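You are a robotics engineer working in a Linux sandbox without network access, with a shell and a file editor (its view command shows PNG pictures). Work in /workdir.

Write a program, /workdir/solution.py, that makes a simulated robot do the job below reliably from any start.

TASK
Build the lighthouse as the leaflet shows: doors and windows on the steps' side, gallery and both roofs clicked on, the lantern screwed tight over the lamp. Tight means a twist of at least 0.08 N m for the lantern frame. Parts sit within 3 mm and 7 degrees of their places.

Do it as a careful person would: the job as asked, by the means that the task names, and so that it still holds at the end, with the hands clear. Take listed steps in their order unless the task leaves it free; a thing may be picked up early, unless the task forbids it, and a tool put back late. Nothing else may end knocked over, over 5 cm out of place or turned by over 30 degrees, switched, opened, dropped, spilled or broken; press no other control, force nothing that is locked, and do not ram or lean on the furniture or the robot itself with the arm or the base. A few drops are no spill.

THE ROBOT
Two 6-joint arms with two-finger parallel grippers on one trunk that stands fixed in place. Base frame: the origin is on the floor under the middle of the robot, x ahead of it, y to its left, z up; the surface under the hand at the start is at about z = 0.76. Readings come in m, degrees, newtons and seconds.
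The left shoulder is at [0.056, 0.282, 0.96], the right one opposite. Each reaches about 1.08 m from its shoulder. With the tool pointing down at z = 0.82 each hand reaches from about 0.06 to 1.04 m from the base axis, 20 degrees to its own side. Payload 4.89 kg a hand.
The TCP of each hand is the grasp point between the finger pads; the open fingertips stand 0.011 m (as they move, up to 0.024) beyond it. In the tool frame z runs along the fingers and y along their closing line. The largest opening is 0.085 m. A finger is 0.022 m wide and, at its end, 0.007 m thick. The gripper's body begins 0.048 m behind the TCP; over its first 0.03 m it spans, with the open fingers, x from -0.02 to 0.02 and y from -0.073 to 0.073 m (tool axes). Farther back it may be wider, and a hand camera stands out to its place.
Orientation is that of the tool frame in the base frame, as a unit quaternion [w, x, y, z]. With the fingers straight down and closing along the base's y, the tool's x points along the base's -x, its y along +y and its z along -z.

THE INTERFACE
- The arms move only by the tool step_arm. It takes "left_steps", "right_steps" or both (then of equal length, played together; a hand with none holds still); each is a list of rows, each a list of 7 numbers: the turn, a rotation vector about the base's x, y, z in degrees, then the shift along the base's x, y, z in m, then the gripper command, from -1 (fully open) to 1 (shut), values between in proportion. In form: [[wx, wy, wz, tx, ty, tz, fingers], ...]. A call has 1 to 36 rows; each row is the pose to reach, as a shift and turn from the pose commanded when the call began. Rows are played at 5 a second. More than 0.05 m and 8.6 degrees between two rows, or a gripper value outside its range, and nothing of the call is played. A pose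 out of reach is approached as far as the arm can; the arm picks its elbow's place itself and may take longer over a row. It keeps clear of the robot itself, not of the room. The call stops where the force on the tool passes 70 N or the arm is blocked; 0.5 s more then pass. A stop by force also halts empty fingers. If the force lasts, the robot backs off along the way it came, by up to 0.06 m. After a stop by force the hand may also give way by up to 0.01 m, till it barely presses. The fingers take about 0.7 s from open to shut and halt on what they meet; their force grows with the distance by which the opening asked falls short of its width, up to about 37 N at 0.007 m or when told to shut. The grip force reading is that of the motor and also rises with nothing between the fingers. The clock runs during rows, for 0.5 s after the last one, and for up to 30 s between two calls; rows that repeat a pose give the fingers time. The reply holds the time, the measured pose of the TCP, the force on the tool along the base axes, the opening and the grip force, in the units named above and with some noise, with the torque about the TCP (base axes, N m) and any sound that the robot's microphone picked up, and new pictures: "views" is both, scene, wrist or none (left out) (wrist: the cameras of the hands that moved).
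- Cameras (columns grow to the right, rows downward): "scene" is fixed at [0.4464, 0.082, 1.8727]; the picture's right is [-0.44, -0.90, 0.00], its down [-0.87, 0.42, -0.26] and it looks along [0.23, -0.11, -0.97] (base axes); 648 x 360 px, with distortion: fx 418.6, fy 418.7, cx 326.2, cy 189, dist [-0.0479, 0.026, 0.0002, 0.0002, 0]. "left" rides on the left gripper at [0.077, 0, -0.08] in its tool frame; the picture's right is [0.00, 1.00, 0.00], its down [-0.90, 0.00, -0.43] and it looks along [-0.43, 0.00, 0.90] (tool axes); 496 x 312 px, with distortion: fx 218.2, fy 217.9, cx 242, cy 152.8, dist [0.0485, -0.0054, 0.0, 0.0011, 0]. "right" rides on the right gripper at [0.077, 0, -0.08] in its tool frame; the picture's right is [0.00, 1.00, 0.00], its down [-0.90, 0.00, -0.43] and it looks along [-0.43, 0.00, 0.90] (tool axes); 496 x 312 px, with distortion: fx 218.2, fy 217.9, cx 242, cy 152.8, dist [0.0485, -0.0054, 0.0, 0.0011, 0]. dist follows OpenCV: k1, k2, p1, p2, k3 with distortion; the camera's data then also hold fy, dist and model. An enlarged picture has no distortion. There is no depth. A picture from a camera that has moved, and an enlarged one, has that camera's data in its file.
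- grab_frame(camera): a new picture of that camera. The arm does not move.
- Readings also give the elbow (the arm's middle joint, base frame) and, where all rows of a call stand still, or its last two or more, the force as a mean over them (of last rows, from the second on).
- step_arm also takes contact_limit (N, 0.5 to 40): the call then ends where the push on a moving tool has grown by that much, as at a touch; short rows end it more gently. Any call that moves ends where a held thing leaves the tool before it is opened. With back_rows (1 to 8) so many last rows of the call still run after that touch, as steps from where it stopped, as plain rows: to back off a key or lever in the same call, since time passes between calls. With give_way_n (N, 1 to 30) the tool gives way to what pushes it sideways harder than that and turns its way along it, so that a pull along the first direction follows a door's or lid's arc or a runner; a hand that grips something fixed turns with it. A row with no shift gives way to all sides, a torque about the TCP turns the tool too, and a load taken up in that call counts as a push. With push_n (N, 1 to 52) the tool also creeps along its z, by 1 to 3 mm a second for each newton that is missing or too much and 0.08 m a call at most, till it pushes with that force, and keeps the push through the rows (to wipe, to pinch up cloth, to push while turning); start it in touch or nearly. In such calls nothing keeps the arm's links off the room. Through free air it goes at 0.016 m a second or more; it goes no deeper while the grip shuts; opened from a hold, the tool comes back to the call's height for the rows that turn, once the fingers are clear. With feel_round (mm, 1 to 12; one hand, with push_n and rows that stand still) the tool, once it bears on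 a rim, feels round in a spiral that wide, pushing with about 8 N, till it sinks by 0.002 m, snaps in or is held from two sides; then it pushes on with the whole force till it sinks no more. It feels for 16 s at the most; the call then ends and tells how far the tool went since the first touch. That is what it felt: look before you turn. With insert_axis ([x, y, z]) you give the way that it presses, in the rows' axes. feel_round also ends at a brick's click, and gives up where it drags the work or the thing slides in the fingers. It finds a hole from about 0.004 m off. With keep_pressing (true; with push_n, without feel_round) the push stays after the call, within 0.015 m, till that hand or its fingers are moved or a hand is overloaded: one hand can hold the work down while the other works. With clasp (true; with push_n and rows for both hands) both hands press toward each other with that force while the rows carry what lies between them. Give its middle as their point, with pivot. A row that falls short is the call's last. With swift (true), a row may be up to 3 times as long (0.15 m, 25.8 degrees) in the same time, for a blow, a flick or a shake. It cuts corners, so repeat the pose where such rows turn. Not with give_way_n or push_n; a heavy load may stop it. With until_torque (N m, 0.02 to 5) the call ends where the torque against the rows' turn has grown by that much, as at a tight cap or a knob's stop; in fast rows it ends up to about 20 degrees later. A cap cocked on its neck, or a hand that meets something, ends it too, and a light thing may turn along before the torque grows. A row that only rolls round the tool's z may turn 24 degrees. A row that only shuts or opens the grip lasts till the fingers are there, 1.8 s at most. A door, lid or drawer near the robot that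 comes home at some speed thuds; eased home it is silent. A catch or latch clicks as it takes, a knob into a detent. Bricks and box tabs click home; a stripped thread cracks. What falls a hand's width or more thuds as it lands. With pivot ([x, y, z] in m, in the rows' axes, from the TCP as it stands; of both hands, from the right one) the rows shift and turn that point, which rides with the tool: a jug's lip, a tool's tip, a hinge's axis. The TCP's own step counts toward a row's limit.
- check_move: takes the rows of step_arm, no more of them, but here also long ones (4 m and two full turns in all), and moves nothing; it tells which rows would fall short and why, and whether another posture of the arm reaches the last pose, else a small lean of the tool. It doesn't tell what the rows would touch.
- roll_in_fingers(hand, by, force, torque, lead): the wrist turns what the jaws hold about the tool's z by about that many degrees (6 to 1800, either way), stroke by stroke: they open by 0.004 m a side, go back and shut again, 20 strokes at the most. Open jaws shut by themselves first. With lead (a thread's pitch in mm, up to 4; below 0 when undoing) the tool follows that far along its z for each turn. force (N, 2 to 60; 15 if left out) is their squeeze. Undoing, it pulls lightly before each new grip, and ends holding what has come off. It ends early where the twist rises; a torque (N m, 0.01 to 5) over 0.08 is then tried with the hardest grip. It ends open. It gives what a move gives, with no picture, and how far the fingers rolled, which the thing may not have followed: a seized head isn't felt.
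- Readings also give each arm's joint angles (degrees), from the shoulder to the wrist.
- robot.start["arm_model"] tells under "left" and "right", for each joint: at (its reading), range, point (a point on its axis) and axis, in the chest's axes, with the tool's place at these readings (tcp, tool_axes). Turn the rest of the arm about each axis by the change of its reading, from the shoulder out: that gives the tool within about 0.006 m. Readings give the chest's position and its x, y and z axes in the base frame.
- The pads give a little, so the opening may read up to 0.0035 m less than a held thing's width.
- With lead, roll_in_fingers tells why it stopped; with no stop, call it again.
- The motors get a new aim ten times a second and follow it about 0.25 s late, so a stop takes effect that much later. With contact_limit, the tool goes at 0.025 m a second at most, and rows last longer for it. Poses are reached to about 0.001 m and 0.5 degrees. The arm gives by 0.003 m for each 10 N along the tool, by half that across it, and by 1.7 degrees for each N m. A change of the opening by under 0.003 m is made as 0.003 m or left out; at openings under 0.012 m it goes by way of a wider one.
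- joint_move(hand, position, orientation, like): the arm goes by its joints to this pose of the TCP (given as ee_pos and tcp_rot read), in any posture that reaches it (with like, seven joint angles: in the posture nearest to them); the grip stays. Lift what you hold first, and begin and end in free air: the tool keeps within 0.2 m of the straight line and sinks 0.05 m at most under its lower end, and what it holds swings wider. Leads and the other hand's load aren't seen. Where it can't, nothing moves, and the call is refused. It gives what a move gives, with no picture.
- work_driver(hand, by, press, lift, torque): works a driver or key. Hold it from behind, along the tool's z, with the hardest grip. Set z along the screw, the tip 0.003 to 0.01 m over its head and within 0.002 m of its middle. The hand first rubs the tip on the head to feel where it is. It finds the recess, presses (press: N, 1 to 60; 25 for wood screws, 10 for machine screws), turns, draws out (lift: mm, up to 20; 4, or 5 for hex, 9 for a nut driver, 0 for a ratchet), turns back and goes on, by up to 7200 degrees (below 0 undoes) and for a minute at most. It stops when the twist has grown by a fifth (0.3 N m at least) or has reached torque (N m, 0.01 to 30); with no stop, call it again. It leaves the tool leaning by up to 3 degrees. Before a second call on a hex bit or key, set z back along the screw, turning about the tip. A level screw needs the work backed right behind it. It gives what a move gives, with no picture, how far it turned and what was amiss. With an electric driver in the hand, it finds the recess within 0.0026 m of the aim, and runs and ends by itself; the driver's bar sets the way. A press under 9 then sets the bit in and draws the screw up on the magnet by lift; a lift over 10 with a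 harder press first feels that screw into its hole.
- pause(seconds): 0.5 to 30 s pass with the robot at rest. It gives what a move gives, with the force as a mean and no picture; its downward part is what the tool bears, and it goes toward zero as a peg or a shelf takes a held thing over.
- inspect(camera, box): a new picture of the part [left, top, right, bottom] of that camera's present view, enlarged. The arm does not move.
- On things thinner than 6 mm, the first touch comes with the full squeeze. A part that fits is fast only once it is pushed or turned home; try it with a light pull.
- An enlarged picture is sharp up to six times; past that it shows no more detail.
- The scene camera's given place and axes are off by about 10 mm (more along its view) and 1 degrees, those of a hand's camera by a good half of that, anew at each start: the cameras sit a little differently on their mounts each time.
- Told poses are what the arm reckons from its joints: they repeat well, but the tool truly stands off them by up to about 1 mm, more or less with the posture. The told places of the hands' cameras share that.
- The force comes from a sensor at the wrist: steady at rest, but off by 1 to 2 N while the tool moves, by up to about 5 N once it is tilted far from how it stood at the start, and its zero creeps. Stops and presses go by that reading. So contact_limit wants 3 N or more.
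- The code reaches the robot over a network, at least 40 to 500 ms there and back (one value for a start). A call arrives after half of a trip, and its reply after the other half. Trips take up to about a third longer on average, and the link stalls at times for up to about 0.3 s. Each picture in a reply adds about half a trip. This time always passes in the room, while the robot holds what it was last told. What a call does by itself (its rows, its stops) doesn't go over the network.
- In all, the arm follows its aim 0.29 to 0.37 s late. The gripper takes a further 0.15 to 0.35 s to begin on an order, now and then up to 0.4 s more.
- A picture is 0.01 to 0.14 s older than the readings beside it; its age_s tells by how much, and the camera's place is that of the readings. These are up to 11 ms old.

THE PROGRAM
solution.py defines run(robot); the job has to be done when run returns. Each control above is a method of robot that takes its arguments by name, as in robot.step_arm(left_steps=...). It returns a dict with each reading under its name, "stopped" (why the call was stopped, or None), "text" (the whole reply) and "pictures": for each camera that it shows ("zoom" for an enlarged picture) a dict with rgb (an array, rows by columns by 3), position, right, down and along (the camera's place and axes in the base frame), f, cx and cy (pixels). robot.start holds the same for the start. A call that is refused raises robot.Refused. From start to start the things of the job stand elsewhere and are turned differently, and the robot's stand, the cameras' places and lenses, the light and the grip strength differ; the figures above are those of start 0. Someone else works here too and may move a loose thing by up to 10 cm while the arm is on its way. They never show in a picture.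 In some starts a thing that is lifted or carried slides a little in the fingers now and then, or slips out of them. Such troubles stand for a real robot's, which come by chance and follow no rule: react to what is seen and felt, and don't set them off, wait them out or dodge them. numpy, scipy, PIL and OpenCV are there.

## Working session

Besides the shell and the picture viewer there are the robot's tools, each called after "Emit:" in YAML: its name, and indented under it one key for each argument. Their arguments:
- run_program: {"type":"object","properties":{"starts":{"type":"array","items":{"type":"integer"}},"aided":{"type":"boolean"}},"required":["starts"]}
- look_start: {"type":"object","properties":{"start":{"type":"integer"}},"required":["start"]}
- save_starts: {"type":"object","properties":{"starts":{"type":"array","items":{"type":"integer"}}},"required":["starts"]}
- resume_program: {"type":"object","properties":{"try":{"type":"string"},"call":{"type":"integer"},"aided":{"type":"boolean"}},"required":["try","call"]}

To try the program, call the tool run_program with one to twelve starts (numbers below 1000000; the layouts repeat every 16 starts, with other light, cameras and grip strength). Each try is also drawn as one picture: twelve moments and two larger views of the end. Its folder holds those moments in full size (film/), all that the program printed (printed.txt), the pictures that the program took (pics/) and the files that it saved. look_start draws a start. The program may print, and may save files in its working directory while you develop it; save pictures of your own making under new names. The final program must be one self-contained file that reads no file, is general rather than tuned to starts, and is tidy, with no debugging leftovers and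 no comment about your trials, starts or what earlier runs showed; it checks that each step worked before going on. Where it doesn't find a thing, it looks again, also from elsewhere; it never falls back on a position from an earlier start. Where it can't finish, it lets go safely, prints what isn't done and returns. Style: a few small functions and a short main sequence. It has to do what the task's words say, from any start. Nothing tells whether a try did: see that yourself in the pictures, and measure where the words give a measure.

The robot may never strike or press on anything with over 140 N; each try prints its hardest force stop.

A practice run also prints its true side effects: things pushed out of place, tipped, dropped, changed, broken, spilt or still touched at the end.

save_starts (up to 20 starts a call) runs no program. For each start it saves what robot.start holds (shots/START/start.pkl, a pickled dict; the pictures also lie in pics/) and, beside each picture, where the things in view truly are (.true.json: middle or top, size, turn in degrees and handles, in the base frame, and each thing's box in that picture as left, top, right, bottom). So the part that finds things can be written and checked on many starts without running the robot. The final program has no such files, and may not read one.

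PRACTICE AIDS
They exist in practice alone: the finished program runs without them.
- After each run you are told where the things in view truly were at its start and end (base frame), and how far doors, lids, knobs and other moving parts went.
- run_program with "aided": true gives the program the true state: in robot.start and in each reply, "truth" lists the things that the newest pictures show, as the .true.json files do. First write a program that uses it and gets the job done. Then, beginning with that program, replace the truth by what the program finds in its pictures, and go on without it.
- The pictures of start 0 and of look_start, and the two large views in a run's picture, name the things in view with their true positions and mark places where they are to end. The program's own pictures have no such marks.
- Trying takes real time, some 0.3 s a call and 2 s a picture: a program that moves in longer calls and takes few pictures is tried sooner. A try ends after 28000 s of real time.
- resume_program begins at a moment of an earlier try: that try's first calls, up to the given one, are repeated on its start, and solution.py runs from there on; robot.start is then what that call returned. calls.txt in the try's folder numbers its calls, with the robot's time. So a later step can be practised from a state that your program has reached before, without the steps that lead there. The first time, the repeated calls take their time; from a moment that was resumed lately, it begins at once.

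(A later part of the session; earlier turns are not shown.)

```bash
cd /workdir && cat src/f_arm.py src/g_find.py
```

```text
# ---------------------------------------------------------------- an arm

GAP, APPROACH = 10 * MM, 55 * MM  # the jaws open by GAP round a part, and come straight from APPROACH away
REACH = 0.803  # from the shoulder to the forearm's end, with the elbow a little bent
BALL = 0.065 * np.r_[[-Z], *(np.c_[polygon(12) * np.cos(a), np.full(12, -np.sin(a))] for a in (0, 0.5, 1))]


def posture(side, T):
    """For tool poses: middles of the wrist and forearm, the arm's heading, the wrist's roll, and the arm's stretch."""
    shoulder, wrist = np.array([0.06, 0.42 * side, 0.96]), apply(T, -0.242 * Z)
    x, y, _ = np.moveaxis(wrist - shoulder, -1, 0)
    heading = np.degrees(np.arctan2(y, x) + side * np.arcsin(np.minimum(0.134 / np.hypot(x, y), 1)))
    across = turn(Z, heading)[..., :3, 1]
    ahead = unit(np.cross(T[..., :3, 2], across))
    roll = np.degrees(np.arctan2(-(ahead * T[..., :3, 1]).sum(-1), -(ahead * T[..., :3, 0]).sum(-1)))
    knuckle = wrist - 0.1 * ahead
    forearm = knuckle + 0.127 * side * across
    middles = [wrist, knuckle, *(forearm + share * (shoulder - forearm) for share in (0, 0.12, 0.24, 0.36))]
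    return np.stack(middles, -2), heading, roll, norm(forearm - shoulder, axis=-1)


@lru_cache(None)
def gripper_points(*openings):
    shapes = [gripper(millimetres) for millimetres in openings]
    return np.concatenate([points for shape in shapes for points in (*shape.solids, shape.edge_points[::3], shape.skin[:250])])


class Arm:
    """An arm with its gripper and camera. part is what it holds, hold that part's pose in the tool frame."""

    def __init__(self, robot, site, name, side):
        self.robot, self.site, self.name, self.side, self.readings = robot, site, name, side, robot.start
        self.lens = robot.start["pictures"][name]
        self.eye, self.mount, self.woods = inv(self.tool) @ told_place(self.lens), np.eye(4), []
        self.opening, self.part, self.hold, self.sounds, self.sightings = OPEN, None, None, "", []

    @property
    def tool(self):
        w, x, y, z = self.readings[f"{self.name}_tcp_rot"]
        return pose(self.readings[f"{self.name}_ee_pos"], Rotation.from_quat([x, y, z, w]).as_matrix())

    @property
    def width(self):
        return self.readings[f"{self.name}_gripper_width"]

    @property
    def held(self):
        return self.tool @ self.hold

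    def terms(self, T):
        """A pose's terms, with the azimuth wound as the wrist is."""
        terms, (_, heading, roll, _) = tool_terms(T), posture(self.side, T)
        terms[5] += 360 * round((heading + roll - terms[5]) / 360)
        return terms

    def body(self, poses, points):
        """Where the arm's lower links, and some points of the tool frame, are at each pose."""
        links = posture(self.side, poses)[0][:, :, None] + BALL
        return np.concatenate([apply(poses, points), links.reshape(len(poses), 6 * len(BALL), 3)], 1)

    def reaches(self, poses):
        _, _, roll, stretch = posture(self.side, poses)
        return (abs(roll) < 165) & (stretch > 0.26) & (stretch < REACH) & (tilt(poses) > 124)

    def room(self, ground, poses, width):
        """By how many margins the arm is clear at each pose, with the jaws round this width; 0 where it can't get."""
        able, room = self.reaches(poses), np.zeros(len(poses))
        if able.any():
            points = self.body(poses[able], gripper_points(round(width / MM), round((width + GAP) / MM)))
            room[able] = (ground.clearance(points) > 0.6 * MM).sum(0)
        return room

    def play(self, poses, **options):
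        """Plays tool poses as rows, and returns why they were cut short, if they were."""
        for first in range(0, len(poses), 20):
            some, start, width = poses[first:first + 20], self.tool, self.width
            fingers = np.full(len(some), 1 - 2 * self.opening / OPEN)
            rows = np.c_[rotation(some @ inv(start)), some[:, :3, 3] - start[:3, 3], fingers].round(5)
            try:
                self.readings = self.robot.step_arm(**{f"{self.name}_steps": rows.tolist()}, **options)
            except self.robot.Refused as refusal:
                raise Mishap(f"a move was refused: {refusal}")
            self.sounds += self.readings["text"].partition("heard:")[2].partition("\n")[0]
            stopped = self.readings["stopped"] or ""
            if self.part and self.opening == 0 and ("left the tool" in stopped or self.width < min(width / 2, 8 * MM)):
                self.site.poses.pop(self.part)
                self.part = None
                raise Mishap("it slipped out of the fingers")
            if stopped:
                return stopped

    def follow(self, waypoints, step=0.035, **options):
        """Goes straight from waypoint to waypoint (tool terms), and comes to rest."""
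        terms = np.array([self.terms(self.tool), *waypoints])
        change = np.diff(terms, axis=0)
        rows = np.maximum(norm(change[:, :3], axis=1) / step, (norm(change[:, 3:5], axis=1) + abs(change[:, 5])) / 8)
        rows = np.r_[0, rows.cumsum()]
        marks = np.r_[np.linspace(0, rows[-1], int(rows[-1]) + 2)[1:], rows[-1], rows[-1]]
        return self.play(tool_pose(np.column_stack([np.interp(marks, rows, column) for column in terms.T])), **options)

    def move(self, goal, step=0.035, **options):
        return self.follow([self.terms(goal)], step, **options)

    def ease(self, goal):
        """Goes straight to a pose, where nothing should be met on the way."""
        if self.move(goal, 5 * MM, contact_limit=8) and norm((self.tool - goal)[:3, 3]) > 3 * MM:
            raise Mishap("something was in the way")

    def travel(self, goal):
        """Goes to a pose, or as close above it as is free, over whatever is in the way."""
        path = np.linspace(self.terms(self.tool), self.terms(goal), 80)
        points = gripper_points(round(self.width / MM), round(max(self.opening, self.width) / MM))
        if self.part:
            points = np.r_[points, apply(self.hold, np.r_[self.part.corners, self.part.skin[:100]])]
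        ground = Ground(self.site, self.part)
        for _ in range(3):
            _, heading, _, stretch = posture(self.side, tool_pose(path))
            path[:, :3] -= apply(turn(Z, heading), X) * 1.15 * np.maximum(stretch - REACH, 0)[:, None]
            clear = ground.clearance(self.body(tool_pose(path), points))[-1]
            need = maximum_filter1d(path[:, 2] + np.maximum(0.018 - clear, 0), 3)
            path[:, 2] = np.minimum(np.maximum.accumulate(need), np.maximum.accumulate(need[::-1])[::-1])
        if self.follow(path) or norm(self.tool[:3, 3] - path[-1, :3]) > 0.01:
            raise Mishap(f"the {self.name} arm did not get where it was sent")

    def jaws(self, opening):
        self.opening = min(opening, OPEN)
        self.play(self.tool[None])

    def press(self, newtons):
        self.play(self.tool[None].repeat(9, 0), push_n=newtons, insert_axis=[0, 0, -1])

    def let_go(self):
        """Opens the jaws a little and draws them back."""
        if self.part:
            self.site.poses[self.part], self.part = self.held, None
        if self.opening == 0:
            self.jaws(self.width + GAP)
        self.move(self.tool @ pose(-APPROACH * Z), 0.015)

    def park(self):
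        home = tool_pose([0.45, 0.48 * self.side, 1.08, 0, 0, 0])
        if norm((self.tool - home)[:3, 3]) > 0.02:
            self.travel(home)

    def viewpoint(self, target, distance, roll, lean=0):
        """A tool pose in reach from which the camera sees a point aslant. A lean (degrees) makes the view flatter."""
        changes = np.array(sorted(product(range(-30, 31, 10), range(-32, 33, 4)), key=lambda c: abs(c[0]) + 2 * abs(c[1])))
        azimuth = posture(self.side, pose(target) @ DOWN)[1] + roll + changes[:, 0]
        seen = self.eye[:3, 3] + distance * apply(turn(Y, -33), Z)
        poses = pose(target) @ turn(Z, azimuth) @ DOWN @ turn(Y, -lean - changes[:, 1]) @ pose(-seen)
        return poses[self.reaches(poses).argmax()]

    def look(self, target=None, radius=np.inf, at=None):
        """A shot of the camera's whole view, or of a ball round a target. at is the part that is looked at."""
        size, f = np.array(self.lens["rgb"].shape[1::-1]), self.lens["f"]
        seen = Z if target is None else apply(inv(self.tool @ self.eye @ self.mount), target)
        span = size * np.clip(2 * f * radius / seen[2] / size[1], 1 / 6, 1)
        corner = np.clip(f * seen[:2] / seen[2] + (self.lens["cx"], self.lens["cy"]) - span / 2, 0, size - span)
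        picture = self.robot.inspect(camera=self.name, box=np.r_[corner, corner + span].astype(int).tolist())["pictures"]["zoom"]
        screens = [(part, self.site.poses[part]) for part in self.site.built] + [(gripper(round(self.width / MM)), self.tool)]
        screens += [(self.part, self.held)] if self.part else []
        self.woods += [wood_tone(picture["rgb"])] if radius > 1 else []
        return Shot(picture, self.mount, np.mean(self.woods, 0), [screen for screen in screens if screen[0] is not at], seen[2])


# ---------------------------------------------------------------- finding things

CALIBRATION_VIEWS = (125, -33), (60, -5), (0, 12), (-60, -5), (-125, -33)  # roll and lean


def view(arm, shape, target, radius, distance, roll, lean=0):
    arm.opening = OPEN
    arm.travel(arm.viewpoint(target, distance, roll, lean))
    return arm.look(target, radius, shape)


def lookout(arm, x, y, roll=0):
    """A wide shot of the table round a point, a little different each time."""
    return view(arm, None, np.array([x, y, arm.site.table]), np.inf, 0.42, roll + chance.uniform(-12, 12), -8)


def spot_rock(arm, x, y):
    site, shots = arm.site, [lookout(arm, x, y)]
    places = chance.uniform((x - 0.25, y - 0.35, site.table), (x + 0.25, y + 0.35, site.table), (5000, 3))
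    score, site.poses[ROCK] = evolve(ROCK, shots, resting(ROCK, places), leeway(15, 15, 0, 20))
    if score < 0.15:
        raise Mishap("the rock is not to be seen")


def calibrate(arm):
    """Finds how the camera sits on its mount, and just where the rock is, from five views of the rock."""
    site, rock = arm.site, arm.site.poses[ROCK]
    shots = [view(arm, ROCK, site.middle(ROCK), 0.11, 0.26, roll, lean) for roll, lean in CALIBRATION_VIEWS]
    rivals = []
    for guess in (rock, rock @ turn(Z, 180)):
        arm.mount[:] = np.eye(4)
        rough = [evolve(ROCK, [shot], scattered(ROCK, guess, leeway(12, 12, 0, 6)), leeway(8, 8, 0, 5))[1] for shot in shots]
        T = fit_mount(ROCK, shots, [fit(ROCK, [shot], T, (8, 5, 3, 2, 1), UPRIGHT) for shot, T in zip(shots, rough)])
        for _ in range(3):
            T = fit_mount(ROCK, shots, [fit(ROCK, [shot], T, (3, 1.5, 1)) for shot in shots])
        rivals.append((clarity(ROCK, shots, T), T, arm.mount.copy()))
    score, T, arm.mount[:] = max(rivals, key=lambda rival: rival[0])
    if score < 0.3:
        raise Mishap("the views of the rock do not agree")
    site.poses[ROCK], site.table = level(T), T[2, 3]


def find_board(arm, shots):
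    site = arm.site
    places = site.poses[ROCK][:3, 3] + chance.uniform((-0.2, 0.2, 0), (0.2, 0.5, 0), (5000, 3)) * (1, arm.side, 1)
    T = evolve(BOARD, shots, resting(BOARD, places), leeway(25, 0, 0, 20))[1]
    T = fit(BOARD, shots, T, (15, 8, 5, 3, 2), FLAT)
    if evidence(BOARD, shots, T) < 0.33:
        raise Mishap(f"the {arm.name} board is not to be seen")
    return T


def side_shots(arm):
    x, y, _ = arm.site.poses[ROCK][:3, 3]
    return [lookout(arm, x - 0.02, y + 0.3 * arm.side, roll) for roll in (-55, 0, 55)]


def blots(site, part, shots, side):
    """Points on one side of the rock at which a part's paints stand out from the cloth, the boards and the stone."""
    x, y, z = site.poses[ROCK][:3, 3]
    xs, ys = np.arange(x - 0.35, site.back() + 0.1, 4 * MM), y + side * np.arange(-0.1, 0.7, 4 * MM)
    grid = np.stack(np.meshgrid(xs, ys, z + 0.022), -1)[:, :, 0]
    paints = np.flatnonzero(np.bincount(part.paint[part.face]) > 0.15 * len(part.face))
    shares = np.array([shot.share(np.r_[THING, paints][:, None, None], shot.pixels(apply(inv(shot.camera), grid))) for shot in shots])
    thing, *own = shares.clip(0).sum(0) / ((shares >= 0).sum(0) + 0.3)
    peaks = gaussian_filter(sum(own), part.widths.min() / 0.02) - gaussian_filter(thing, 11)
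    peaks *= (xs < site.back() + 0.02) & (abs(ys - y) < 0.62)[:, None]
    points, least = [], max(0.4 * peaks.max(), 0.05)
    while len(points) < 5 and peaks.max() > least:
        points.append(grid.reshape(-1, 3)[peaks.argmax()])
        peaks[norm(grid - points[-1], axis=-1) < 0.05] = 0
    return points


def guesses(site, part, point, count):
    """Poses in which a part may rest near a point."""
    places = Ground(site, *site.loose(), rise=0).under(point + chance.normal(size=(count, 3)) * 7 * MM)
    return resting(part, places, any_attitudes(part, count))


def sightings(arm, shots):
    """How well each loose part fits each thing on an arm's side: evidence, part and pose."""
    site, found = arm.site, []
    for part in site.loose():
        for point in blots(site, part, shots, arm.side):
            poses = guesses(site, part, point, 2000)
            T = locate(part, shots, poses[np.argsort(-likeness(part, shots, poses, 40))[:600]], (4, 2.5))
            misses = sum(other is part and norm(apply(T, part.middle) - at) < 0.025 for other, at in site.missed)
            found.append((evidence(part, shots, T) - 0.06 * misses, part, T))
    return found


def assign(site, arms):
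    """Gives each loose part the likeliest of its sightings that no likelier one has taken."""
    taken = []
    for part in site.loose():
        site.poses.pop(part, None)
    for score, part, T in sorted(sum((arm.sightings for arm in arms), []), key=lambda sighting: -sighting[0]):
        middle = apply(T, part.middle)
        if part not in site.poses and score > 0.15 and all(norm(middle - other) > 0.03 for other in taken):
            site.poses[part] = T
            taken.append(middle)


def examine(arm, part):
    """Finds just how a part lies, from three sides."""
    site, target = arm.site, arm.site.middle(part)
    rolls = np.array([125, 0, -125]) + chance.uniform(-25, 25)
    rolls = rolls if posture(arm.side, arm.tool)[2] > 0 else rolls[::-1]
    shots = [view(arm, part, target, part.radius + 0.018, 0.2, roll) for roll in rolls]
    poses = np.r_[guesses(site, part, target, 1500), scattered(part, site.poses[part], leeway(4, 4, 20, 20))]
    T, lead = front_found(part, shots, refit(part, shots, locate(part, shots, poses)))
    if min(evidence(part, [shot], T) for shot in shots) < 0.25:
        del site.poses[part]
        site.missed.append((part, target))
        raise Mishap("it is not where it was seen")
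    site.poses[part] = T
    if lead < 10 and tilt(T) < 45:
        raise Mishap("its front is not clear")


def measure(arm, part, expected, spread, around=None):
    """A part's pose near the expected one, from an enlarged picture of the part, or of what is around a point of it."""
    target, radius = (apply(expected, part.middle), part.radius + 5 * MM) if around is None else (around, 0.045)
    shots = [arm.look(target, radius, part)]
    T = likeliest(part, shots, expected, spread)
    if clarity(part, shots, T) < 0.33:
        raise Mishap(f"the {part.name} is not where it should be")
    return T
```

```bash
cd /workdir && cat src/h_job.py
```

```text
# ---------------------------------------------------------------- choosing a grip

def grip_at(width, twist, pitch, height, depth):
    """A part's pose in the tool frame. The fingertips pass its axis at this height by this depth."""
    tips = pose(np.multiply.outer(height, Z)) @ turn(Z, twist) @ DOWN @ turn(Y, pitch)
    return inv(tips @ pose(np.multiply.outer(depth - fingertips(width), Z)))


def jaw_lines(part, first=0):
    return zip(np.tile(part.widths, 2), first + np.arange(2 * len(part.widths)) * 180 / len(part.widths))


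def room_to_take(arm, ground, poses, width):
    return np.min([arm.room(ground, poses @ pose(-back * Z), width) for back in (0, APPROACH / 2, APPROACH)], 0)


def beside(part, goal, hold):
    """The tool's pose that holds a part above a goal and out of the camera's way to it."""
    tool = raised(goal, part.entry + 0.019) @ inv(hold)
    return pose(-unit(tool[..., :3, 0] * (1, 1, 0)) * (part.widths.max() / 2 + 0.014)) @ tool


def upright_grips(arm, part, goals, pitch):
    """Grips from above that also reach one of these poses of the part: score, hold, width and that pose."""
    here, there = Ground(arm.site, part), Ground(arm.site, part, part.base)
    for (width, twist), higher in product(jaw_lines(part), (0, 2.5 * MM)):
        hold = grip_at(width, twist, pitch, part.band[0] + higher + PAD * np.sin(np.radians(pitch)) / 2, 0)
        start, ends = arm.site.poses[part] @ inv(hold), goals @ inv(hold)
        able = arm.reaches(beside(part, goals, hold)) & arm.reaches(ends @ pose(-APPROACH * Z))
        take = room_to_take(arm, here, start[None], width)[0] if able.any() else 0
        room = np.minimum(take, able * arm.room(there, ends, width)) if take else [0]
        rolls = posture(arm.side, np.r_[[arm.tool, start], ends])[2]
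        rolling = abs(rolls[1] - rolls[0]) + abs(rolls[2:] - rolls[1]) + 2 * abs(rolls[2:])
        for i in np.flatnonzero(room):
            yield np.sqrt(room[i]) - rolling[i] / 2000 - 200 * higher + 10 * width + chance.normal(0, 0.03), hold, width, goals[i]


def straight_grip(arm, part, goals):
    """The best grip from above, with the hand leaning no more than its reach asks: hold, width and goal, or None."""
    for pitch in (0, 8, 16, 24):
        options = list(upright_grips(arm, part, goals, pitch))
        if options:
            return max(options, key=lambda option: option[0])[1:]


def firm_holds(part, width, twist):
    """Holds from all round at random, in which the pads cover enough of a part: the holds, and the lengths covered."""
    low, high = part.band[0] / 3, part.band[1]
    holds = grip_at(width, twist, *chance.uniform((-180, low, -4 * MM), (180, high, 14 * MM), (8000, 3)).T)
    x, _, z = np.moveaxis(apply(holds, np.outer(np.linspace(low, high, 20), Z)), -1, 0)
    bites = ((abs(x) < PAD - MM) & (z < fingertips(width) - MM)).mean(1) * (high - low)
    firm = bites > min(8 * MM, 0.6 * (high - low))
    return holds[firm], bites[firm]


def any_grips(arm, part):
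    """Grips from any side that leave room for the hand: score, hold and width, the best first."""
    T, ground, options = arm.site.poses[part], Ground(arm.site, part), []
    for width, twist in jaw_lines(part, np.degrees(np.arctan2(T[2, 1], T[2, 0])) * (len(part.widths) > 4)):
        slant = abs((T @ turn(Z, twist))[2, 1])
        if slant < 0.55:
            holds, bites = firm_holds(part, width, twist)
            tools = T @ inv(holds)
            clear = ground.clearance(apply(tools, gripper(round(width / MM)).corners))[0] > 0
            some = np.flatnonzero(clear & arm.reaches(tools))[:250]
            rooms = room_to_take(arm, ground, tools[some], width)
            options += [(np.sqrt(room) + 40 * bites[i] - 3 * slant, holds[i], width) for i, room in zip(some, rooms) if room]
    return sorted(options, key=lambda option: -option[0])


def free_spots(site, part):
    """Points on the boards that are well clear of the other parts, and not far from this one."""
    spots = np.concatenate([apply(T, chance.uniform((-0.08, -0.11, 0.009), (0.08, 0.11, 0.009), (200, 3))) for T in site.boards])
    gaps = np.min([norm((spots - site.middle(other))[:, :2], axis=1) - other.radius for other in site.poses if other is not part], 0)
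    return spots[np.argsort(0.12 * norm(spots - site.middle(part), axis=1) - np.minimum(gaps, 0.07))[:40]]


def way_to_set_down(arm, part, grips):
    """The grip, and the pose on a board, that bring a part nearest to standing: hold, width and that pose."""
    ground, spots = Ground(arm.site, part), free_spots(arm.site, part)
    for tipped in (0, 25, 48, 90) if part.squat else (0, 90):
        options = []
        for score, hold, width in grips:
            lean = leaning((DOWN @ hold)[:3, 2])
            if abs(norm(lean) - tipped) < 56 and len(options) < 150:
                goals = resting(part, spots, turn(unit(lean) * tipped - lean) @ DOWN @ hold)
                room = arm.room(ground, goals @ inv(hold), width)
                scores = score + np.sqrt(room) + tilt(goals @ inv(hold)) / 100 - goals[:, 0, 2]
                options += [(scores[i], hold, width, goals[i]) for i in np.flatnonzero(room > 1)[:10]]
        if options:
            return max(options, key=lambda option: option[0])[1:]
    raise Mishap("there is no room for the hand")


# ---------------------------------------------------------------- handling

def grasp(arm, part, hold, width):
    """Closes the fingers on a part, once a last look has shown it still to be there."""
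    site, before = arm.site, arm.site.middle(part)
    approach = site.poses[part] @ inv(hold) @ pose(-APPROACH * Z)
    arm.opening = width + GAP
    arm.travel(approach)
    arm.ease(approach)
    site.poses[part] = measure(arm, part, site.poses[part], leeway(1.5, 0.2, 0, 2))
    if norm(site.middle(part) - before) > 4 * MM:
        raise Mishap("it has moved")
    try:
        arm.ease(site.poses[part] @ inv(hold))
        arm.jaws(0)
        if not -4.5 * MM < arm.width - width < 2.5 * MM:
            raise Mishap("the fingers did not close on it as they should")
    except Mishap:
        arm.let_go()
        raise
    arm.part, arm.hold, arm.sounds = part, inv(arm.tool) @ site.poses[part], ""


def take_in_place(arm, part):
    grip = straight_grip(arm, part, arm.site.poses[part][None])
    if not grip:
        raise Mishap("there is no room for the hand")
    grasp(arm, part, *grip[:2])


def lift(arm):
    arm.move(raised(arm.tool, 0.03), 0.01)


def measure_hold(arm):
    arm.hold = inv(arm.tool) @ measure(arm, arm.part, arm.held, leeway(1, 3, 0.3, 3))


def line_up(arm, goal):
    """Brings the held part down to a pose, correcting sideways as it goes."""
    arm.ease(raised(goal, 4 * MM) @ inv(arm.hold))
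    for above in (2 * MM, 0):
        arm.move(pose((raised(goal, above) - arm.held)[:3, 3] * (0.75, 0.75, 1)) @ arm.tool)


def touch_down(arm, goal):
    """Lowers the held part slowly until it bears, at most to a little below a pose. Returns how far above that it is."""
    arm.move(raised(arm.tool, goal[2, 3] - arm.held[2, 3] - 4 * MM), 1.2 * MM, contact_limit=3)
    return arm.held[2, 3] - goal[2, 3]


def set_down(arm, goal):
    lift(arm)
    arm.travel(raised(goal, 0.03) @ inv(arm.hold))
    try:
        measure_hold(arm)
    finally:
        arm.ease(raised(goal, 8 * MM) @ inv(arm.hold))
        touch_down(arm, goal)
        arm.let_go()


def take_aim(arm, goal):
    """Measures the held part and its base from beside its seat, and returns the goal moved over that base."""
    site, part = arm.site, arm.part
    arm.travel(beside(part, goal, arm.hold))
    measure_hold(arm)
    try:
        site.poses[part.base] = measure(arm, part.base, site.poses[part.base], leeway(1.5, 0, 0, 0), goal[:3, 3])
    except Mishap:
        site.built = [other for other in site.built if other is not part.base]
        raise
    return pose(site.seat(part)[:3, 3], goal[:3, :3])


def insert(arm, goal):
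    """Sets the held part on its base. Where it only meets the rim, it is tried a little to each side."""
    part = arm.part
    lift(arm)
    for ring_size in (0.7 * MM, 1.4 * MM):
        goal = take_aim(arm, goal)
        arm.travel(raised(goal, part.entry + 0.019) @ inv(arm.hold))
        for x, y in [(0, 0), *polygon(6) * ring_size]:
            line_up(arm, pose([x, y, part.entry + 2 * MM]) @ goal)
            if touch_down(arm, goal) > MM:
                arm.press(6)
            if arm.held[2, 3] - goal[2, 3] < 0.65 * part.entry:
                return
            arm.move(raised(arm.tool, 4 * MM))
    raise Mishap("it does not go onto its base")


def press_on_top(arm, part):
    """Presses on a part with the tips of the shut fingers."""
    top = arm.site.seat(part)[:3, 3] + Z * (part.corners[:, 2].max() + 7 * MM)
    poised = pose(top, arm.tool[:3, :3]) @ pose(-fingertips(0) * Z)
    arm.ease(raised(poised, 0.012))
    arm.jaws(0)
    arm.ease(poised)
    arm.move(raised(poised, -0.012), 2 * MM, contact_limit=3)
    arm.press(35)
    arm.move(poised, 0.01)


def click(arm):
    """Presses the held part home. If the fingers slide down it before it clicks, they press on its top."""
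    part = arm.part
    for newtons in (21, 27):
        if "snap" not in arm.sounds and arm.held[2, 3] > arm.site.seat(part)[2, 3] - 3 * MM:
            arm.press(newtons)
    if "snap" not in arm.sounds:
        arm.let_go()
        press_on_top(arm, part)
    if "snap" not in arm.sounds:
        raise Mishap("it did not click")


def swing(arm, start, centre, degrees, step=8, **options):
    """Turns the tool about the vertical through a point, from a pose on but at the height it has."""
    angles = np.linspace(0, degrees, int(abs(degrees) / step) + 2)[1:]
    return arm.play(raised(about(centre, angles) @ start, (arm.tool - start)[2, 3]), **options)


def stroke(arm, start, centre, way):
    """How far the tool can turn about the vertical through a point, from a pose on and this way round."""
    poses = about(centre, way * np.arange(5, 330, 5)) @ start
    room = arm.room(Ground(arm.site, FRAME, LAMP, GALLERY), poses, arm.width)
    return way * 5 * np.cumprod(room > 1).sum()


def screw(arm):
    """Turns the held part clockwise, stroke by stroke, until twice running the twist has passed TIGHT."""
    start, centre, turned, stops = arm.tool, arm.held[:3, 3], 0, 0
    while stops < 2:
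        if turned > 1800:
            raise Mishap("it does not get tight")
        if stroke(arm, start, centre, -1) > -40:
            back, height = stroke(arm, start, centre, 1), arm.held[2, 3]
            arm.jaws(arm.width + GAP)
            swing(arm, start, centre, back)
            start = about(centre, back) @ start
            arm.jaws(0)
            arm.hold = inv(arm.tool) @ pose([*centre[:2], height])
        degrees, before = max(stroke(arm, start, centre, -1), -159), arm.tool
        stopped = swing(arm, start, centre, degrees, push_n=4, until_torque=TIGHT)
        start = about(centre, yaw(arm.tool @ inv(before))) @ start
        turned, stops = turned + max(-degrees, 60), stops + 1 if "torque" in (stopped or "") else 0


def twists(arm):
    """Looks at the tower from the side, and returns how far each drum is turned from the rock."""
    site = arm.site
    arm.opening = OPEN
    arm.travel(arm.viewpoint(site.middle(MIDDLE), 0.28, chance.uniform(-30, 30), 25))
    shift = (measure(arm, GALLERY, site.poses[GALLERY], leeway(1.5, 1.5, 0, 0)) - site.poses[GALLERY])[:3, 3]
    for part in (WIDE, MIDDLE, NARROW):
        site.poses[part] = pose(-shift) @ measure(arm, part, pose(shift) @ site.poses[part], leeway(1, 0, 0, 8))
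    return np.array([site.twist(part) for part in (WIDE, MIDDLE, NARROW)])


def untwist(arm):
    """Tightening drags each drum round within the play of its peg. Turning the gallery back and forth shares that out."""
    site = arm.site
    for _ in range(4):
        turned = twists(arm)
        if abs(turned).max() < 4.5:
            return
        take_in_place(arm, GALLERY)
        for degrees in (9 - turned[-1], -11):
            swing(arm, arm.tool, arm.held[:3, 3], degrees, 3)
        arm.let_go()
    raise Mishap("the drums stay twisted")


# ---------------------------------------------------------------- the job

TIGHT = 0.22  # N m


def one_of(arms, y):
    """The arm on this side of the rock, once the other has made way."""
    left, right = arms
    arm, other = (left, right) if y > 0 else (right, left)
    other.park()
    return arm


def insist(step, *variants):
    """Tries a step with one set of arguments after another, until it works."""
    for variant in variants[:-1]:
        try:
            return step(*variant)
        except Mishap as trouble:
            print(f"Trying again: {trouble}.")
    return step(*variants[-1])


def get_bearings(arm, x, y):
    arm.site.poses.pop(ROCK, None)
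    spot_rock(arm, x, y)
    calibrate(arm)


def first_survey(arm):
    shots = side_shots(arm)
    arm.site.boards.append(find_board(arm, shots))
    arm.sightings = sightings(arm, shots)


def search(site, arms, part):
    """Looks over the table anew, first on the side of the arm that last worked, until a part is seen."""
    for arm in sorted(arms, key=lambda arm: -arm.readings["t"]):
        one_of(arms, arm.side)
        arm.sightings = sightings(arm, side_shots(arm))
        assign(site, arms)
        if any(other is part and score > 0.35 and T is site.poses.get(part) for score, other, T in arm.sightings):
            return
    if part not in site.poses:
        raise Mishap("it is not to be seen")


def bring(arm, part):
    """Puts a part on its base and says so, or else only stands it up on a board because it lay awkwardly."""
    site = arm.site
    grip = straight_grip(arm, part, site.seat(part) @ turn(Z, np.arange(part.ways) * 360 / part.ways))
    try:
        hold, width, goal = grip or way_to_set_down(arm, part, any_grips(arm, part))
        grasp(arm, part, hold, width)
    except Mishap:
        del site.poses[part]
        raise
    (insert if grip else set_down)(arm, goal)
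    return bool(grip)


def finish(arm):
    """Clicks or screws the held part on, if it is that kind, lets go, and looks at how it sits."""
    site, part = arm.site, arm.part
    try:
        if part.clicks:
            click(arm)
        elif part is FRAME:
            screw(arm)
    finally:
        arm.let_go()
    site.fast.add(part)
    site.poses[part] = measure(arm, part, site.settled(part), leeway(1, 2, 1, 4))


def add(site, arms, part):
    """One go at getting a part into its place."""
    if part not in site.poses:
        search(site, arms, part)
    arm = one_of(arms, (site.middle(part) - site.middle(ROCK))[1])
    examine(arm, part)
    to_fasten = part.clicks or part is FRAME
    if not site.is_seated(part) or (to_fasten and part not in site.fast):
        site.fast.discard(part)
        if to_fasten and site.is_seated(part, 0.65 * part.entry):
            take_in_place(arm, part)
        elif not bring(arm, part):
            return
        finish(arm)
    if not site.is_seated(part):
        raise Mishap("it does not sit as it should")
    site.poses[part] = site.settled(part)
    site.built.append(part)
    if part is FRAME:
        insist(untwist, [arm], [arm])


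def free_hand(arm):
    if arm.part:
        set_down(arm, way_to_set_down(arm, arm.part, [(0, arm.hold, arm.width)])[2])


def build(site, arms):
    for arm in arms:
        insist(get_bearings, *[(one_of(arms, arm.side), x, y) for x, y in ((0.7, 0), (0.6, -0.15), (0.75, 0.15))])
        insist(first_survey, [arm], [arm], [arm])
    assign(site, arms)
    goes = Counter()
    while site.loose() and goes[site.loose()[0]] < 10:
        part = site.loose()[0]
        goes[part] += 1
        try:
            for arm in arms:
                free_hand(arm)
            add(site, arms, part)
        except Mishap as trouble:
            print(f"The {part.name}: {trouble}.")


def run(robot):
    site = Site()
    arms = Arm(robot, site, "left", 1), Arm(robot, site, "right", -1)
    for step, *arguments in [(build, site, arms), *((step, arm) for step in (free_hand, Arm.park) for arm in arms)]:
        try:
            step(*arguments)
        except Mishap as trouble:
            print(f"Gave up: {trouble}.")
    missing = ", ".join(part.name for part in LEAFLET_ORDER if part not in site.built or not site.is_seated(part))
    print(f"Not done: {missing}." if missing else "The lighthouse is built.")
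```

```bash
cd /workdir && ls && cat ed.py trace.py dv.py t_e.py t_m.py t_v.py t_sight.py build.sh; ls runs | tail -30
```

```text
ba.py
build.sh
dev.py
dims.pkl
dims.py
dv.py
ed.py
fake.py
feat.pkl
ims1.pkl
ims2.pkl
labelled.pkl
lib0.py
mounts.pkl
o1.txt
o2.txt
old
pics
proto_lib.py
replay.py
runs
shots
solution.py
src
start0
t0.py
t1.py
t2.py
t3.py
t4.py
t5.py
t6.py
t_b.py
t_col.py
t_e.py
t_exam.py
t_g.py
t_l.py
t_lab.py
t_lay.py
t_log.py
t_m.py
t_m2.py
t_off.py
t_reach.py
t_rock.py
t_sight.py
t_v.py
tile.py
trace.py
v
x_survey.py
def sub(f,*pairs):
    s=open('/workdir/src/'+f).read()
    for a,b in pairs:
        assert s.count(a)==1,(f,a,s.count(a)); s=s.replace(a,b)
    open('/workdir/src/'+f,'w').write(s)
def put(f,name,new):
    """replaces a top-level def (or a method, if indented) by new text"""
    import re
    s=open('/workdir/src/'+f).read(); ind=re.match(' *',new)[0]
    m=re.search(r'^'+ind+r'def '+name+r'\(.*\n(?:(?:'+ind+r'    .*)?\n)*',s,re.M); assert m,(f,name)
    tail=m[0][len(m[0].rstrip('\n')):]
    open('/workdir/src/'+f,'w').write(s[:m.start()]+(new.rstrip('\n')+tail if new.strip() else '')+s[m.end():])


# ---------------------------------------------------------------- development tracing (not part of the final program)
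import pickle, time
np.set_printoptions(precision=2, suppress=True, linewidth=200)
CASES = 'measure', 'examine', 'find_board', 'sightings'
TRACE = dict(shots=[], cases=[], t_max=1300, mishaps=6, log=[], truth={}, arm=None, scores=[])
TRUE_NAMES = {'lighthouse rock': ROCK, 'brick plinth': PLINTH, 'wide tower drum': WIDE, 'middle tower drum': MIDDLE, 'narrow tower drum': NARROW, 'little lamp': LAMP, 'cottage': COTTAGE, 'gallery': GALLERY, 'lantern frame': FRAME, 'pointed lantern roof': CAP, 'cottage roof': ROOF}
_lines = []
_print = print
def print(*a):
    line = ' '.join(map(str, a)); _lines.append(line)
    if not line.startswith('  #') or TRACE.get('loud'): _print(line)
def _show(T): return f"{(T[:3,3]/MM).round(1)} yaw {yaw(T):.1f} tilt {tilt(T):.1f}"
def _wrap(name, after):
    inner = globals()[name]
    def outer(*a, **k):
        TRACE['scores'].clear()
        try: r = inner(*a, **k)
        except Mishap as e:
            print(f"  #{len(TRACE['log'])} {name} FAILED {e}", np.array(TRACE['scores'][-6:])); raise
        t = after(r, *a)
        if t: print(f"  #{len(TRACE['log'])} {name}", t)
        return r
    globals()[name] = outer
def _keep(name, value):
    inner = globals()[name]
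    def outer(*a):
        r = inner(*a); TRACE['scores'].append(value(r)); return r
    globals()[name] = outer
_keep('evidence', float); _keep('front_found', lambda r: r[1]); _keep('clarity', float)
_wrap('calibrate', lambda r, arm: f"{arm.name} {_show(arm.site.poses[ROCK])} mount {arm.mount[:3,3]/MM} {rotation(arm.mount)} {np.array(TRACE['scores'])}")
_wrap('find_board', lambda r, *a: _show(r))
_wrap('assign', lambda r, site, arms: ' '.join(f"{p.name[:6]}:{s:.2f}{(T[:2,3]*100).round().astype(int)}/{tilt(T):.0f}" for arm in arms for s, p, T in arm.sightings if site.poses.get(p) is T))
_wrap('examine', lambda r, arm, p: f"{p.name} {_show(arm.site.poses[p])} lead/ev {np.array(TRACE['scores'][-7::2])}")
_wrap('measure', lambda r, arm, p, T, *a: f"{p.name[:6]} d {(r-T)[:3,3]/MM} {rotation(r@inv(T))} {TRACE['scores'][-1]:.2f}")
_wrap('grasp', lambda r, arm, p, hold, w: f"w {arm.width/MM:.1f} {tool_terms(arm.tool)[3:]} off {(arm.hold-hold)[:3,3]/MM}")
_wrap('line_up', lambda r, arm, g: f"{(arm.held-g)[:3,3]/MM} {rotation(arm.held@inv(g))}")
_wrap('touch_down', lambda r, arm, g: f"{(arm.held-g)[:3,3]/MM} F {arm.readings[arm.name+'_force']}")
_wrap('twists', lambda r, *a: str(r))
_wrap('swing', lambda r, arm, st, c, d, *a: f"{d:.0f} z {arm.held[2,3]/MM:.1f} M {arm.readings[arm.name+'_moment']} F {arm.readings[arm.name+'_force']} {(r or '')[:90]}")
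_Shot, _gripper = Shot, gripper
@lru_cache(None)
def gripper(mm):
    g = _gripper(mm); g.name = mm; return g
class Shot(_Shot):
    def __init__(self, picture, mount, wood, screens=(), depth=np.inf):
        _Shot.__init__(self, picture, mount, wood, screens, depth)
        TRACE['shots'].append((len(TRACE['log']) - 1, mount.copy(), wood, [(s.name, T.copy()) for s, T in screens], depth))
def _case(name):
    inner = globals()[name]
    def outer(arm, *a):
        first, poses = len(TRACE['shots']), {p.name: T.copy() for p, T in arm.site.poses.items()}
        case = dict(kind=name, arm=arm.name, held=getattr(arm.part, 'name', None), args=[getattr(x, 'name', x) for x in a if not isinstance(x, list)], poses=poses, built=[p.name for p in arm.site.built], boards=list(arm.site.boards), result=None)
        try: case['result'] = r = inner(arm, *a); return r
        finally:
            case.update(shots=TRACE['shots'][first:] or TRACE['shots'][-3:], tool=arm.tool, after={p.name: T.copy() for p, T in arm.site.poses.items()})
            if name == 'sightings': case['result'] = None
            TRACE['cases'].append(case)
    globals()[name] = outer
for _name in CASES: _case(_name)
_press = Arm.press
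def _traced_press(arm, n):
    _press(arm, n); print(f"  #{len(TRACE['log'])} press {n} {(arm.held-arm.site.seat(arm.part))[:3,3]/MM} F {arm.readings[arm.name+'_force']} {arm.sounds}")
Arm.press = _traced_press
_run = run
def run(robot):
    class Logged:
        start, Refused = robot.start, robot.Refused
        def __getattr__(self, name):
            def call(**k):
                r = getattr(robot, name)(**k); TRACE['log'].append((name, k, r))
                if r.get('t', 0) > TRACE['t_max'] or sum(not l.startswith('  #') for l in _lines) > TRACE['mishaps']: raise KeyboardInterrupt
                return r
            return call
    TRACE['log'].clear(); _lines.clear(); TRACE['loud'] = type(robot).__name__ == 'Fake'
    try: _run(Logged())
    except KeyboardInterrupt: print('DEV ABORT')
    finally:
        if type(robot).__name__ != 'Fake': pickle.dump((robot.start, TRACE['log']), open('log.pkl', 'wb')); pickle.dump(TRACE['cases'], open('cases.pkl', 'wb')); open('trace.txt', 'w').write('\n'.join(_lines) + '\n')
# dev helpers on top of src/
import glob,pickle,json,sys,time,os
for f in sorted(glob.glob('/workdir/src/*.py')): exec(compile(open(f).read(),f,'exec'))
from PIL import Image
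np.set_printoptions(precision=2,suppress=True,linewidth=200)
NAMES={'lighthouse rock':ROCK,'brick plinth':PLINTH,'wide tower drum':WIDE,'middle tower drum':MIDDLE,'narrow tower drum':NARROW,'little lamp':LAMP,'cottage':COTTAGE,'gallery':GALLERY,'lantern frame':FRAME,'pointed lantern roof':CAP,'cottage roof':ROOF}
def draw(shot,items,scale=1,text=None):
    im=cv2.resize(shot.rgb.clip(0,255).astype(np.uint8),None,fx=scale,fy=scale,interpolation=cv2.INTER_CUBIC)
    for shape,T in items:
        idx,pix,ac,pa=visible_edges(shot,shape,T)
        for p in pix: cv2.circle(im,tuple(np.round((p+.5)*scale-.5).astype(int).tolist()),0 if scale<=1.5 else 1,(0,255,0),-1)
    if text: cv2.putText(im,text,(3,14),0,.45,(255,0,255),1)
    return im
PAL=np.array([(255,255,255),(60,0,160),(255,0,0),(0,0,0),(255,255,0),(130,130,130),(200,150,90),(0,130,255)],float)
def paints(shot): return (np.einsum('phw,pc->hwc',shot.shares[:8]%2,PAL)*np.where(shot.shares[0]<0,.5,1)[...,None]).astype(np.uint8)
def montage(ims,out='v/a.png',cols=3):
    h=max(i.shape[0] for i in ims);w=max(i.shape[1] for i in ims)
    W=np.zeros((h*((len(ims)+cols-1)//cols),w*cols,3),np.uint8)
    for k,i in enumerate(ims): W[(k//cols)*h:(k//cols)*h+i.shape[0],(k%cols)*w:(k%cols)*w+i.shape[1]]=i
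    Image.fromarray(W).save(out)
def truth(s):
    T={}
    for f in glob.glob(f'/workdir/shots/{s%16}/pics/*.true.json')+glob.glob(f'/workdir/shots/{s%16+16}/pics/*.true.json'):
        for t in json.load(open(f))['things']:
            if t['name'] in NAMES: T[NAMES[t['name']]]=t
    return T
def wrap(a,p=360): return (a+p/2)%p-p/2
def quat(p,q): return pose(p,Rotation.from_quat(np.roll(q,-1)).as_matrix())
class Replay:
    """Sections of a survey log: (mark, [(tool pose, width, picture)])."""
    def __init__(s,folder):
        s.start,log=pickle.load(open(f'/workdir/runs/{folder}/log.pkl','rb')); s.sections=[]; last=s.start; s.truth={}
        for n,k,r in [(0,0,s.start)]+log:
            for t in (r or {}).get('truth') or []:
                if t['name'] in NAMES: s.truth[NAMES[t['name']]]=t
            if n=='mark': s.sections.append((k,[]))
            elif n=='inspect': h=k['camera']; s.sections[-1][1].append((quat(last[h+'_ee_pos'],last[h+'_tcp_rot']),last[h+'_gripper_width'],r['pictures']['zoom']))
            elif n: last=r
    def shots(s,views,mount,wood,depth=1): return [Shot(p,mount,wood,[(gripper(round(w/MM)),T)],depth) for T,w,p in views]
BYNAME={p.name:p for p in (*LEAFLET_ORDER,ROCK,BOARD)}
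class Run:
    """Recorded cases (measure, examine, ...) of a traced try."""
    def __init__(s,folder):
        s.name=folder; s.start,s.log=pickle.load(open(f'/workdir/runs/{folder}/log.pkl','rb')); s.cases=pickle.load(open(f'/workdir/runs/{folder}/cases.pkl','rb'))
        for c in s.cases: c['n']=c['shots'][-1][0]+1; c['part']=BYNAME.get(c['args'][0]) if c['args'] and isinstance(c['args'][0],str) else None
    def shots(s,c): return [Shot(s.log[i][2]['pictures']['zoom'],m,w,[(BYNAME.get(k) or gripper(k),T) for k,T in sc],d) for i,m,w,sc,d in c['shots']]
    def case(s,n): return [c for c in s.cases if c['n']==n][0]
    def truth(s,c,part):
        for i in range(c['n']-1,max(c['n']-2,0),-1):
            for t in s.log[i][2].get('truth') or []:
                if NAMES.get(t['name']) is part: return t
exec(open('dv.py').read())
def site_of(c):
    site=Site(); site.poses={BYNAME[k]:T for k,T in c['poses'].items()}; site.boards=c['boards']; site.built=[BYNAME[k] for k in c['built']]; site.table=site.poses[ROCK][2,3]; return site
if __name__=='__main__':
  for f in sys.argv[2:]:
    R=Run(f)
    for c in R.cases:
        if c['kind']!='examine' or not any(k in c['part'].name for k in sys.argv[1].split(',')) or len(c['shots'])<3: continue
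        p=c['part']; site=site_of(c); sh=R.shots(c); target=site.middle(p)
        poses = np.r_[guesses(site, p, target, 1500), scattered(p, site.poses[p], leeway(4, 4, 20, 20))]
        T, lead = front_found(p, sh, refit(p, sh, locate(p, sh, poses))); t=R.truth(c,p)
        print(f[-2:],c['n'],p.name[:9],t and ((np.array(t['centre'])-apply(T,p.middle))/MM).round(1),round(tilt(T)),t and t['tilt'],np.array([evidence(p,[s],T) for s in sh]),T[:3,2])
exec(open('dv.py').read())
def spread_of(c):
    a=c['args']
    if len(a)>2 and np.shape(a[2])==(6,) and isinstance(a[2],np.ndarray): return a[2],'new'
    if c['held']==c['part'].name: return leeway(1,3,.3,3),'held'
    if len(a)>3: return leeway(1.5,0,0,0),'base'
    if len(a)>2: return (leeway(1.5,1.5,0,0) if c['part'] is GALLERY else leeway(1,0,0,8)),'twist'
    if norm(a[1][:2,3]-(c['poses']['rock']@c['part'].seat)[:2,3])<.005: return leeway(1,2,1,4),'placed'
    return leeway(1.5,.2,0,2),'pre'
for f in sys.argv[2:]:
    R=Run(f)
    for c in R.cases:
        if c['kind']!='measure': continue
        p,T=c['part'],c['args'][1]; sp,kind=spread_of(c)
        if not any(k in kind+p.name for k in sys.argv[1].split(',')): continue
        if kind=='placed': T=pose([*T[:2,3],(c['poses']['rock']@p.seat)[2,3]])@turn(Z,yaw(T))
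        sh=R.shots(c); r=likeliest(p,sh,T,sp); A=level(c['tool']@DOWN)[:3,:3]; t=R.truth(c,p)
        tr=((np.array(t['centre'])-apply(T,p.middle))@A/MM).round(1) if t else None
        print(f[-2:],c['n'],kind,p.name[:9],((apply(r,p.middle)-apply(T,p.middle))@A/MM).round(1),(rotation(r@inv(T))@A).round(0),'%.2f'%clarity(p,sh,r),'true',tr,t and t['tilt'])
exec(open('dv.py').read())
ims=[]
for a in sys.argv[1:]:
    f,ns=a.split(':'); R=Run(f)
    for n in ns.split(','):
        c=R.case(int(n)); p=c['part']; t=p and R.truth(c,p)
        for sh in R.shots(c):
            T=c['args'][1] if c['kind']=='measure' else c['after'].get(p.name) if p else None
            ims+=[draw(sh,[(p,T)] if T is not None else [],1,f'{f} {n}')[:,60:-60]]+[paints(sh)[:,60:-60]]*('PAINT' in os.environ)
        print(a,n,t and T is not None and ((np.array(t['centre'])-apply(T,p.middle))/MM).round(),t and (t['tilt'],t['yaw']),T is not None and (round(tilt(T)),round(yaw(T))))
montage(ims,cols=int(os.environ.get('COLS',3)))
exec(open('/workdir/t_off.py').read().split("if __name__")[0])
def load(s):
    R=Replay(f'011_start{s}'); rob=Rob(); rob.start=R.start; site=Site(); arms={n:Arm(rob,site,n,k) for n,k in (('left',1),('right',-1))}
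    site.table,site.boards,site.poses[ROCK],c=pickle.load(open(f'/workdir/runs/011_start{s}/cal.pkl','rb'))
    for n,a in arms.items(): a.mount[:],a.woods=c[n]
    return R,site,arms
if __name__=='__main__':
  for s in sys.argv[1:]:
    R,site,arms=load(s); t0=time.time()
    for m,v in R.sections:
        if m[0]=='side': queue[:]=v; a=arms[m[1]]; a.sightings=sightings(a,side_shots(a))
    assign.__closure__[1].cell_contents(site,arms.values()) if 0 else None
    import io,contextlib
    with contextlib.redirect_stdout(io.StringIO()): assign(site,list(arms.values()))
    al=sum((a.sightings for a in arms.values()),[]); row=[]
    for p in LEAFLET_ORDER:
        c=np.array(R.truth[p]['centre']); d=lambda T: norm(apply(T,p.middle)-c)
        good=max([sc for sc,q,T in al if q is p and d(T)<.02],default=0); bad=max([sc for sc,q,T in al if q is p and d(T)>.02],default=0)
        e=d(site.poses[p])/MM if p in site.poses else 999
        row.append(f"{p.name[:3]}{good:.2f}/{bad:.2f}/{e:.0f}"+('!!' if e>20 else ''))
    print(s,' '.join(row),'%.0fs'%(time.time()-t0),flush=True)
#!/bin/bash
# build.sh [extra files]: concatenates src/ (and dev add-ons) into solution.py
cd /workdir && cat src/*.py "$@" > solution.py && python -c "import solution" && wc -l solution.py
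011_start18
011_start19
011_start20
011_start22
011_start23
011_start24
011_start25
011_start26
011_start29
011_start30
011_start31
012_start0
013_start16
013_start17
013_start21
013_start22
013_start23
013_start29
014_start16
014_start17
014_start18
014_start19
014_start20
014_start23
014_start24
014_start25
014_start28
014_start29
014_start30
014_start31
```

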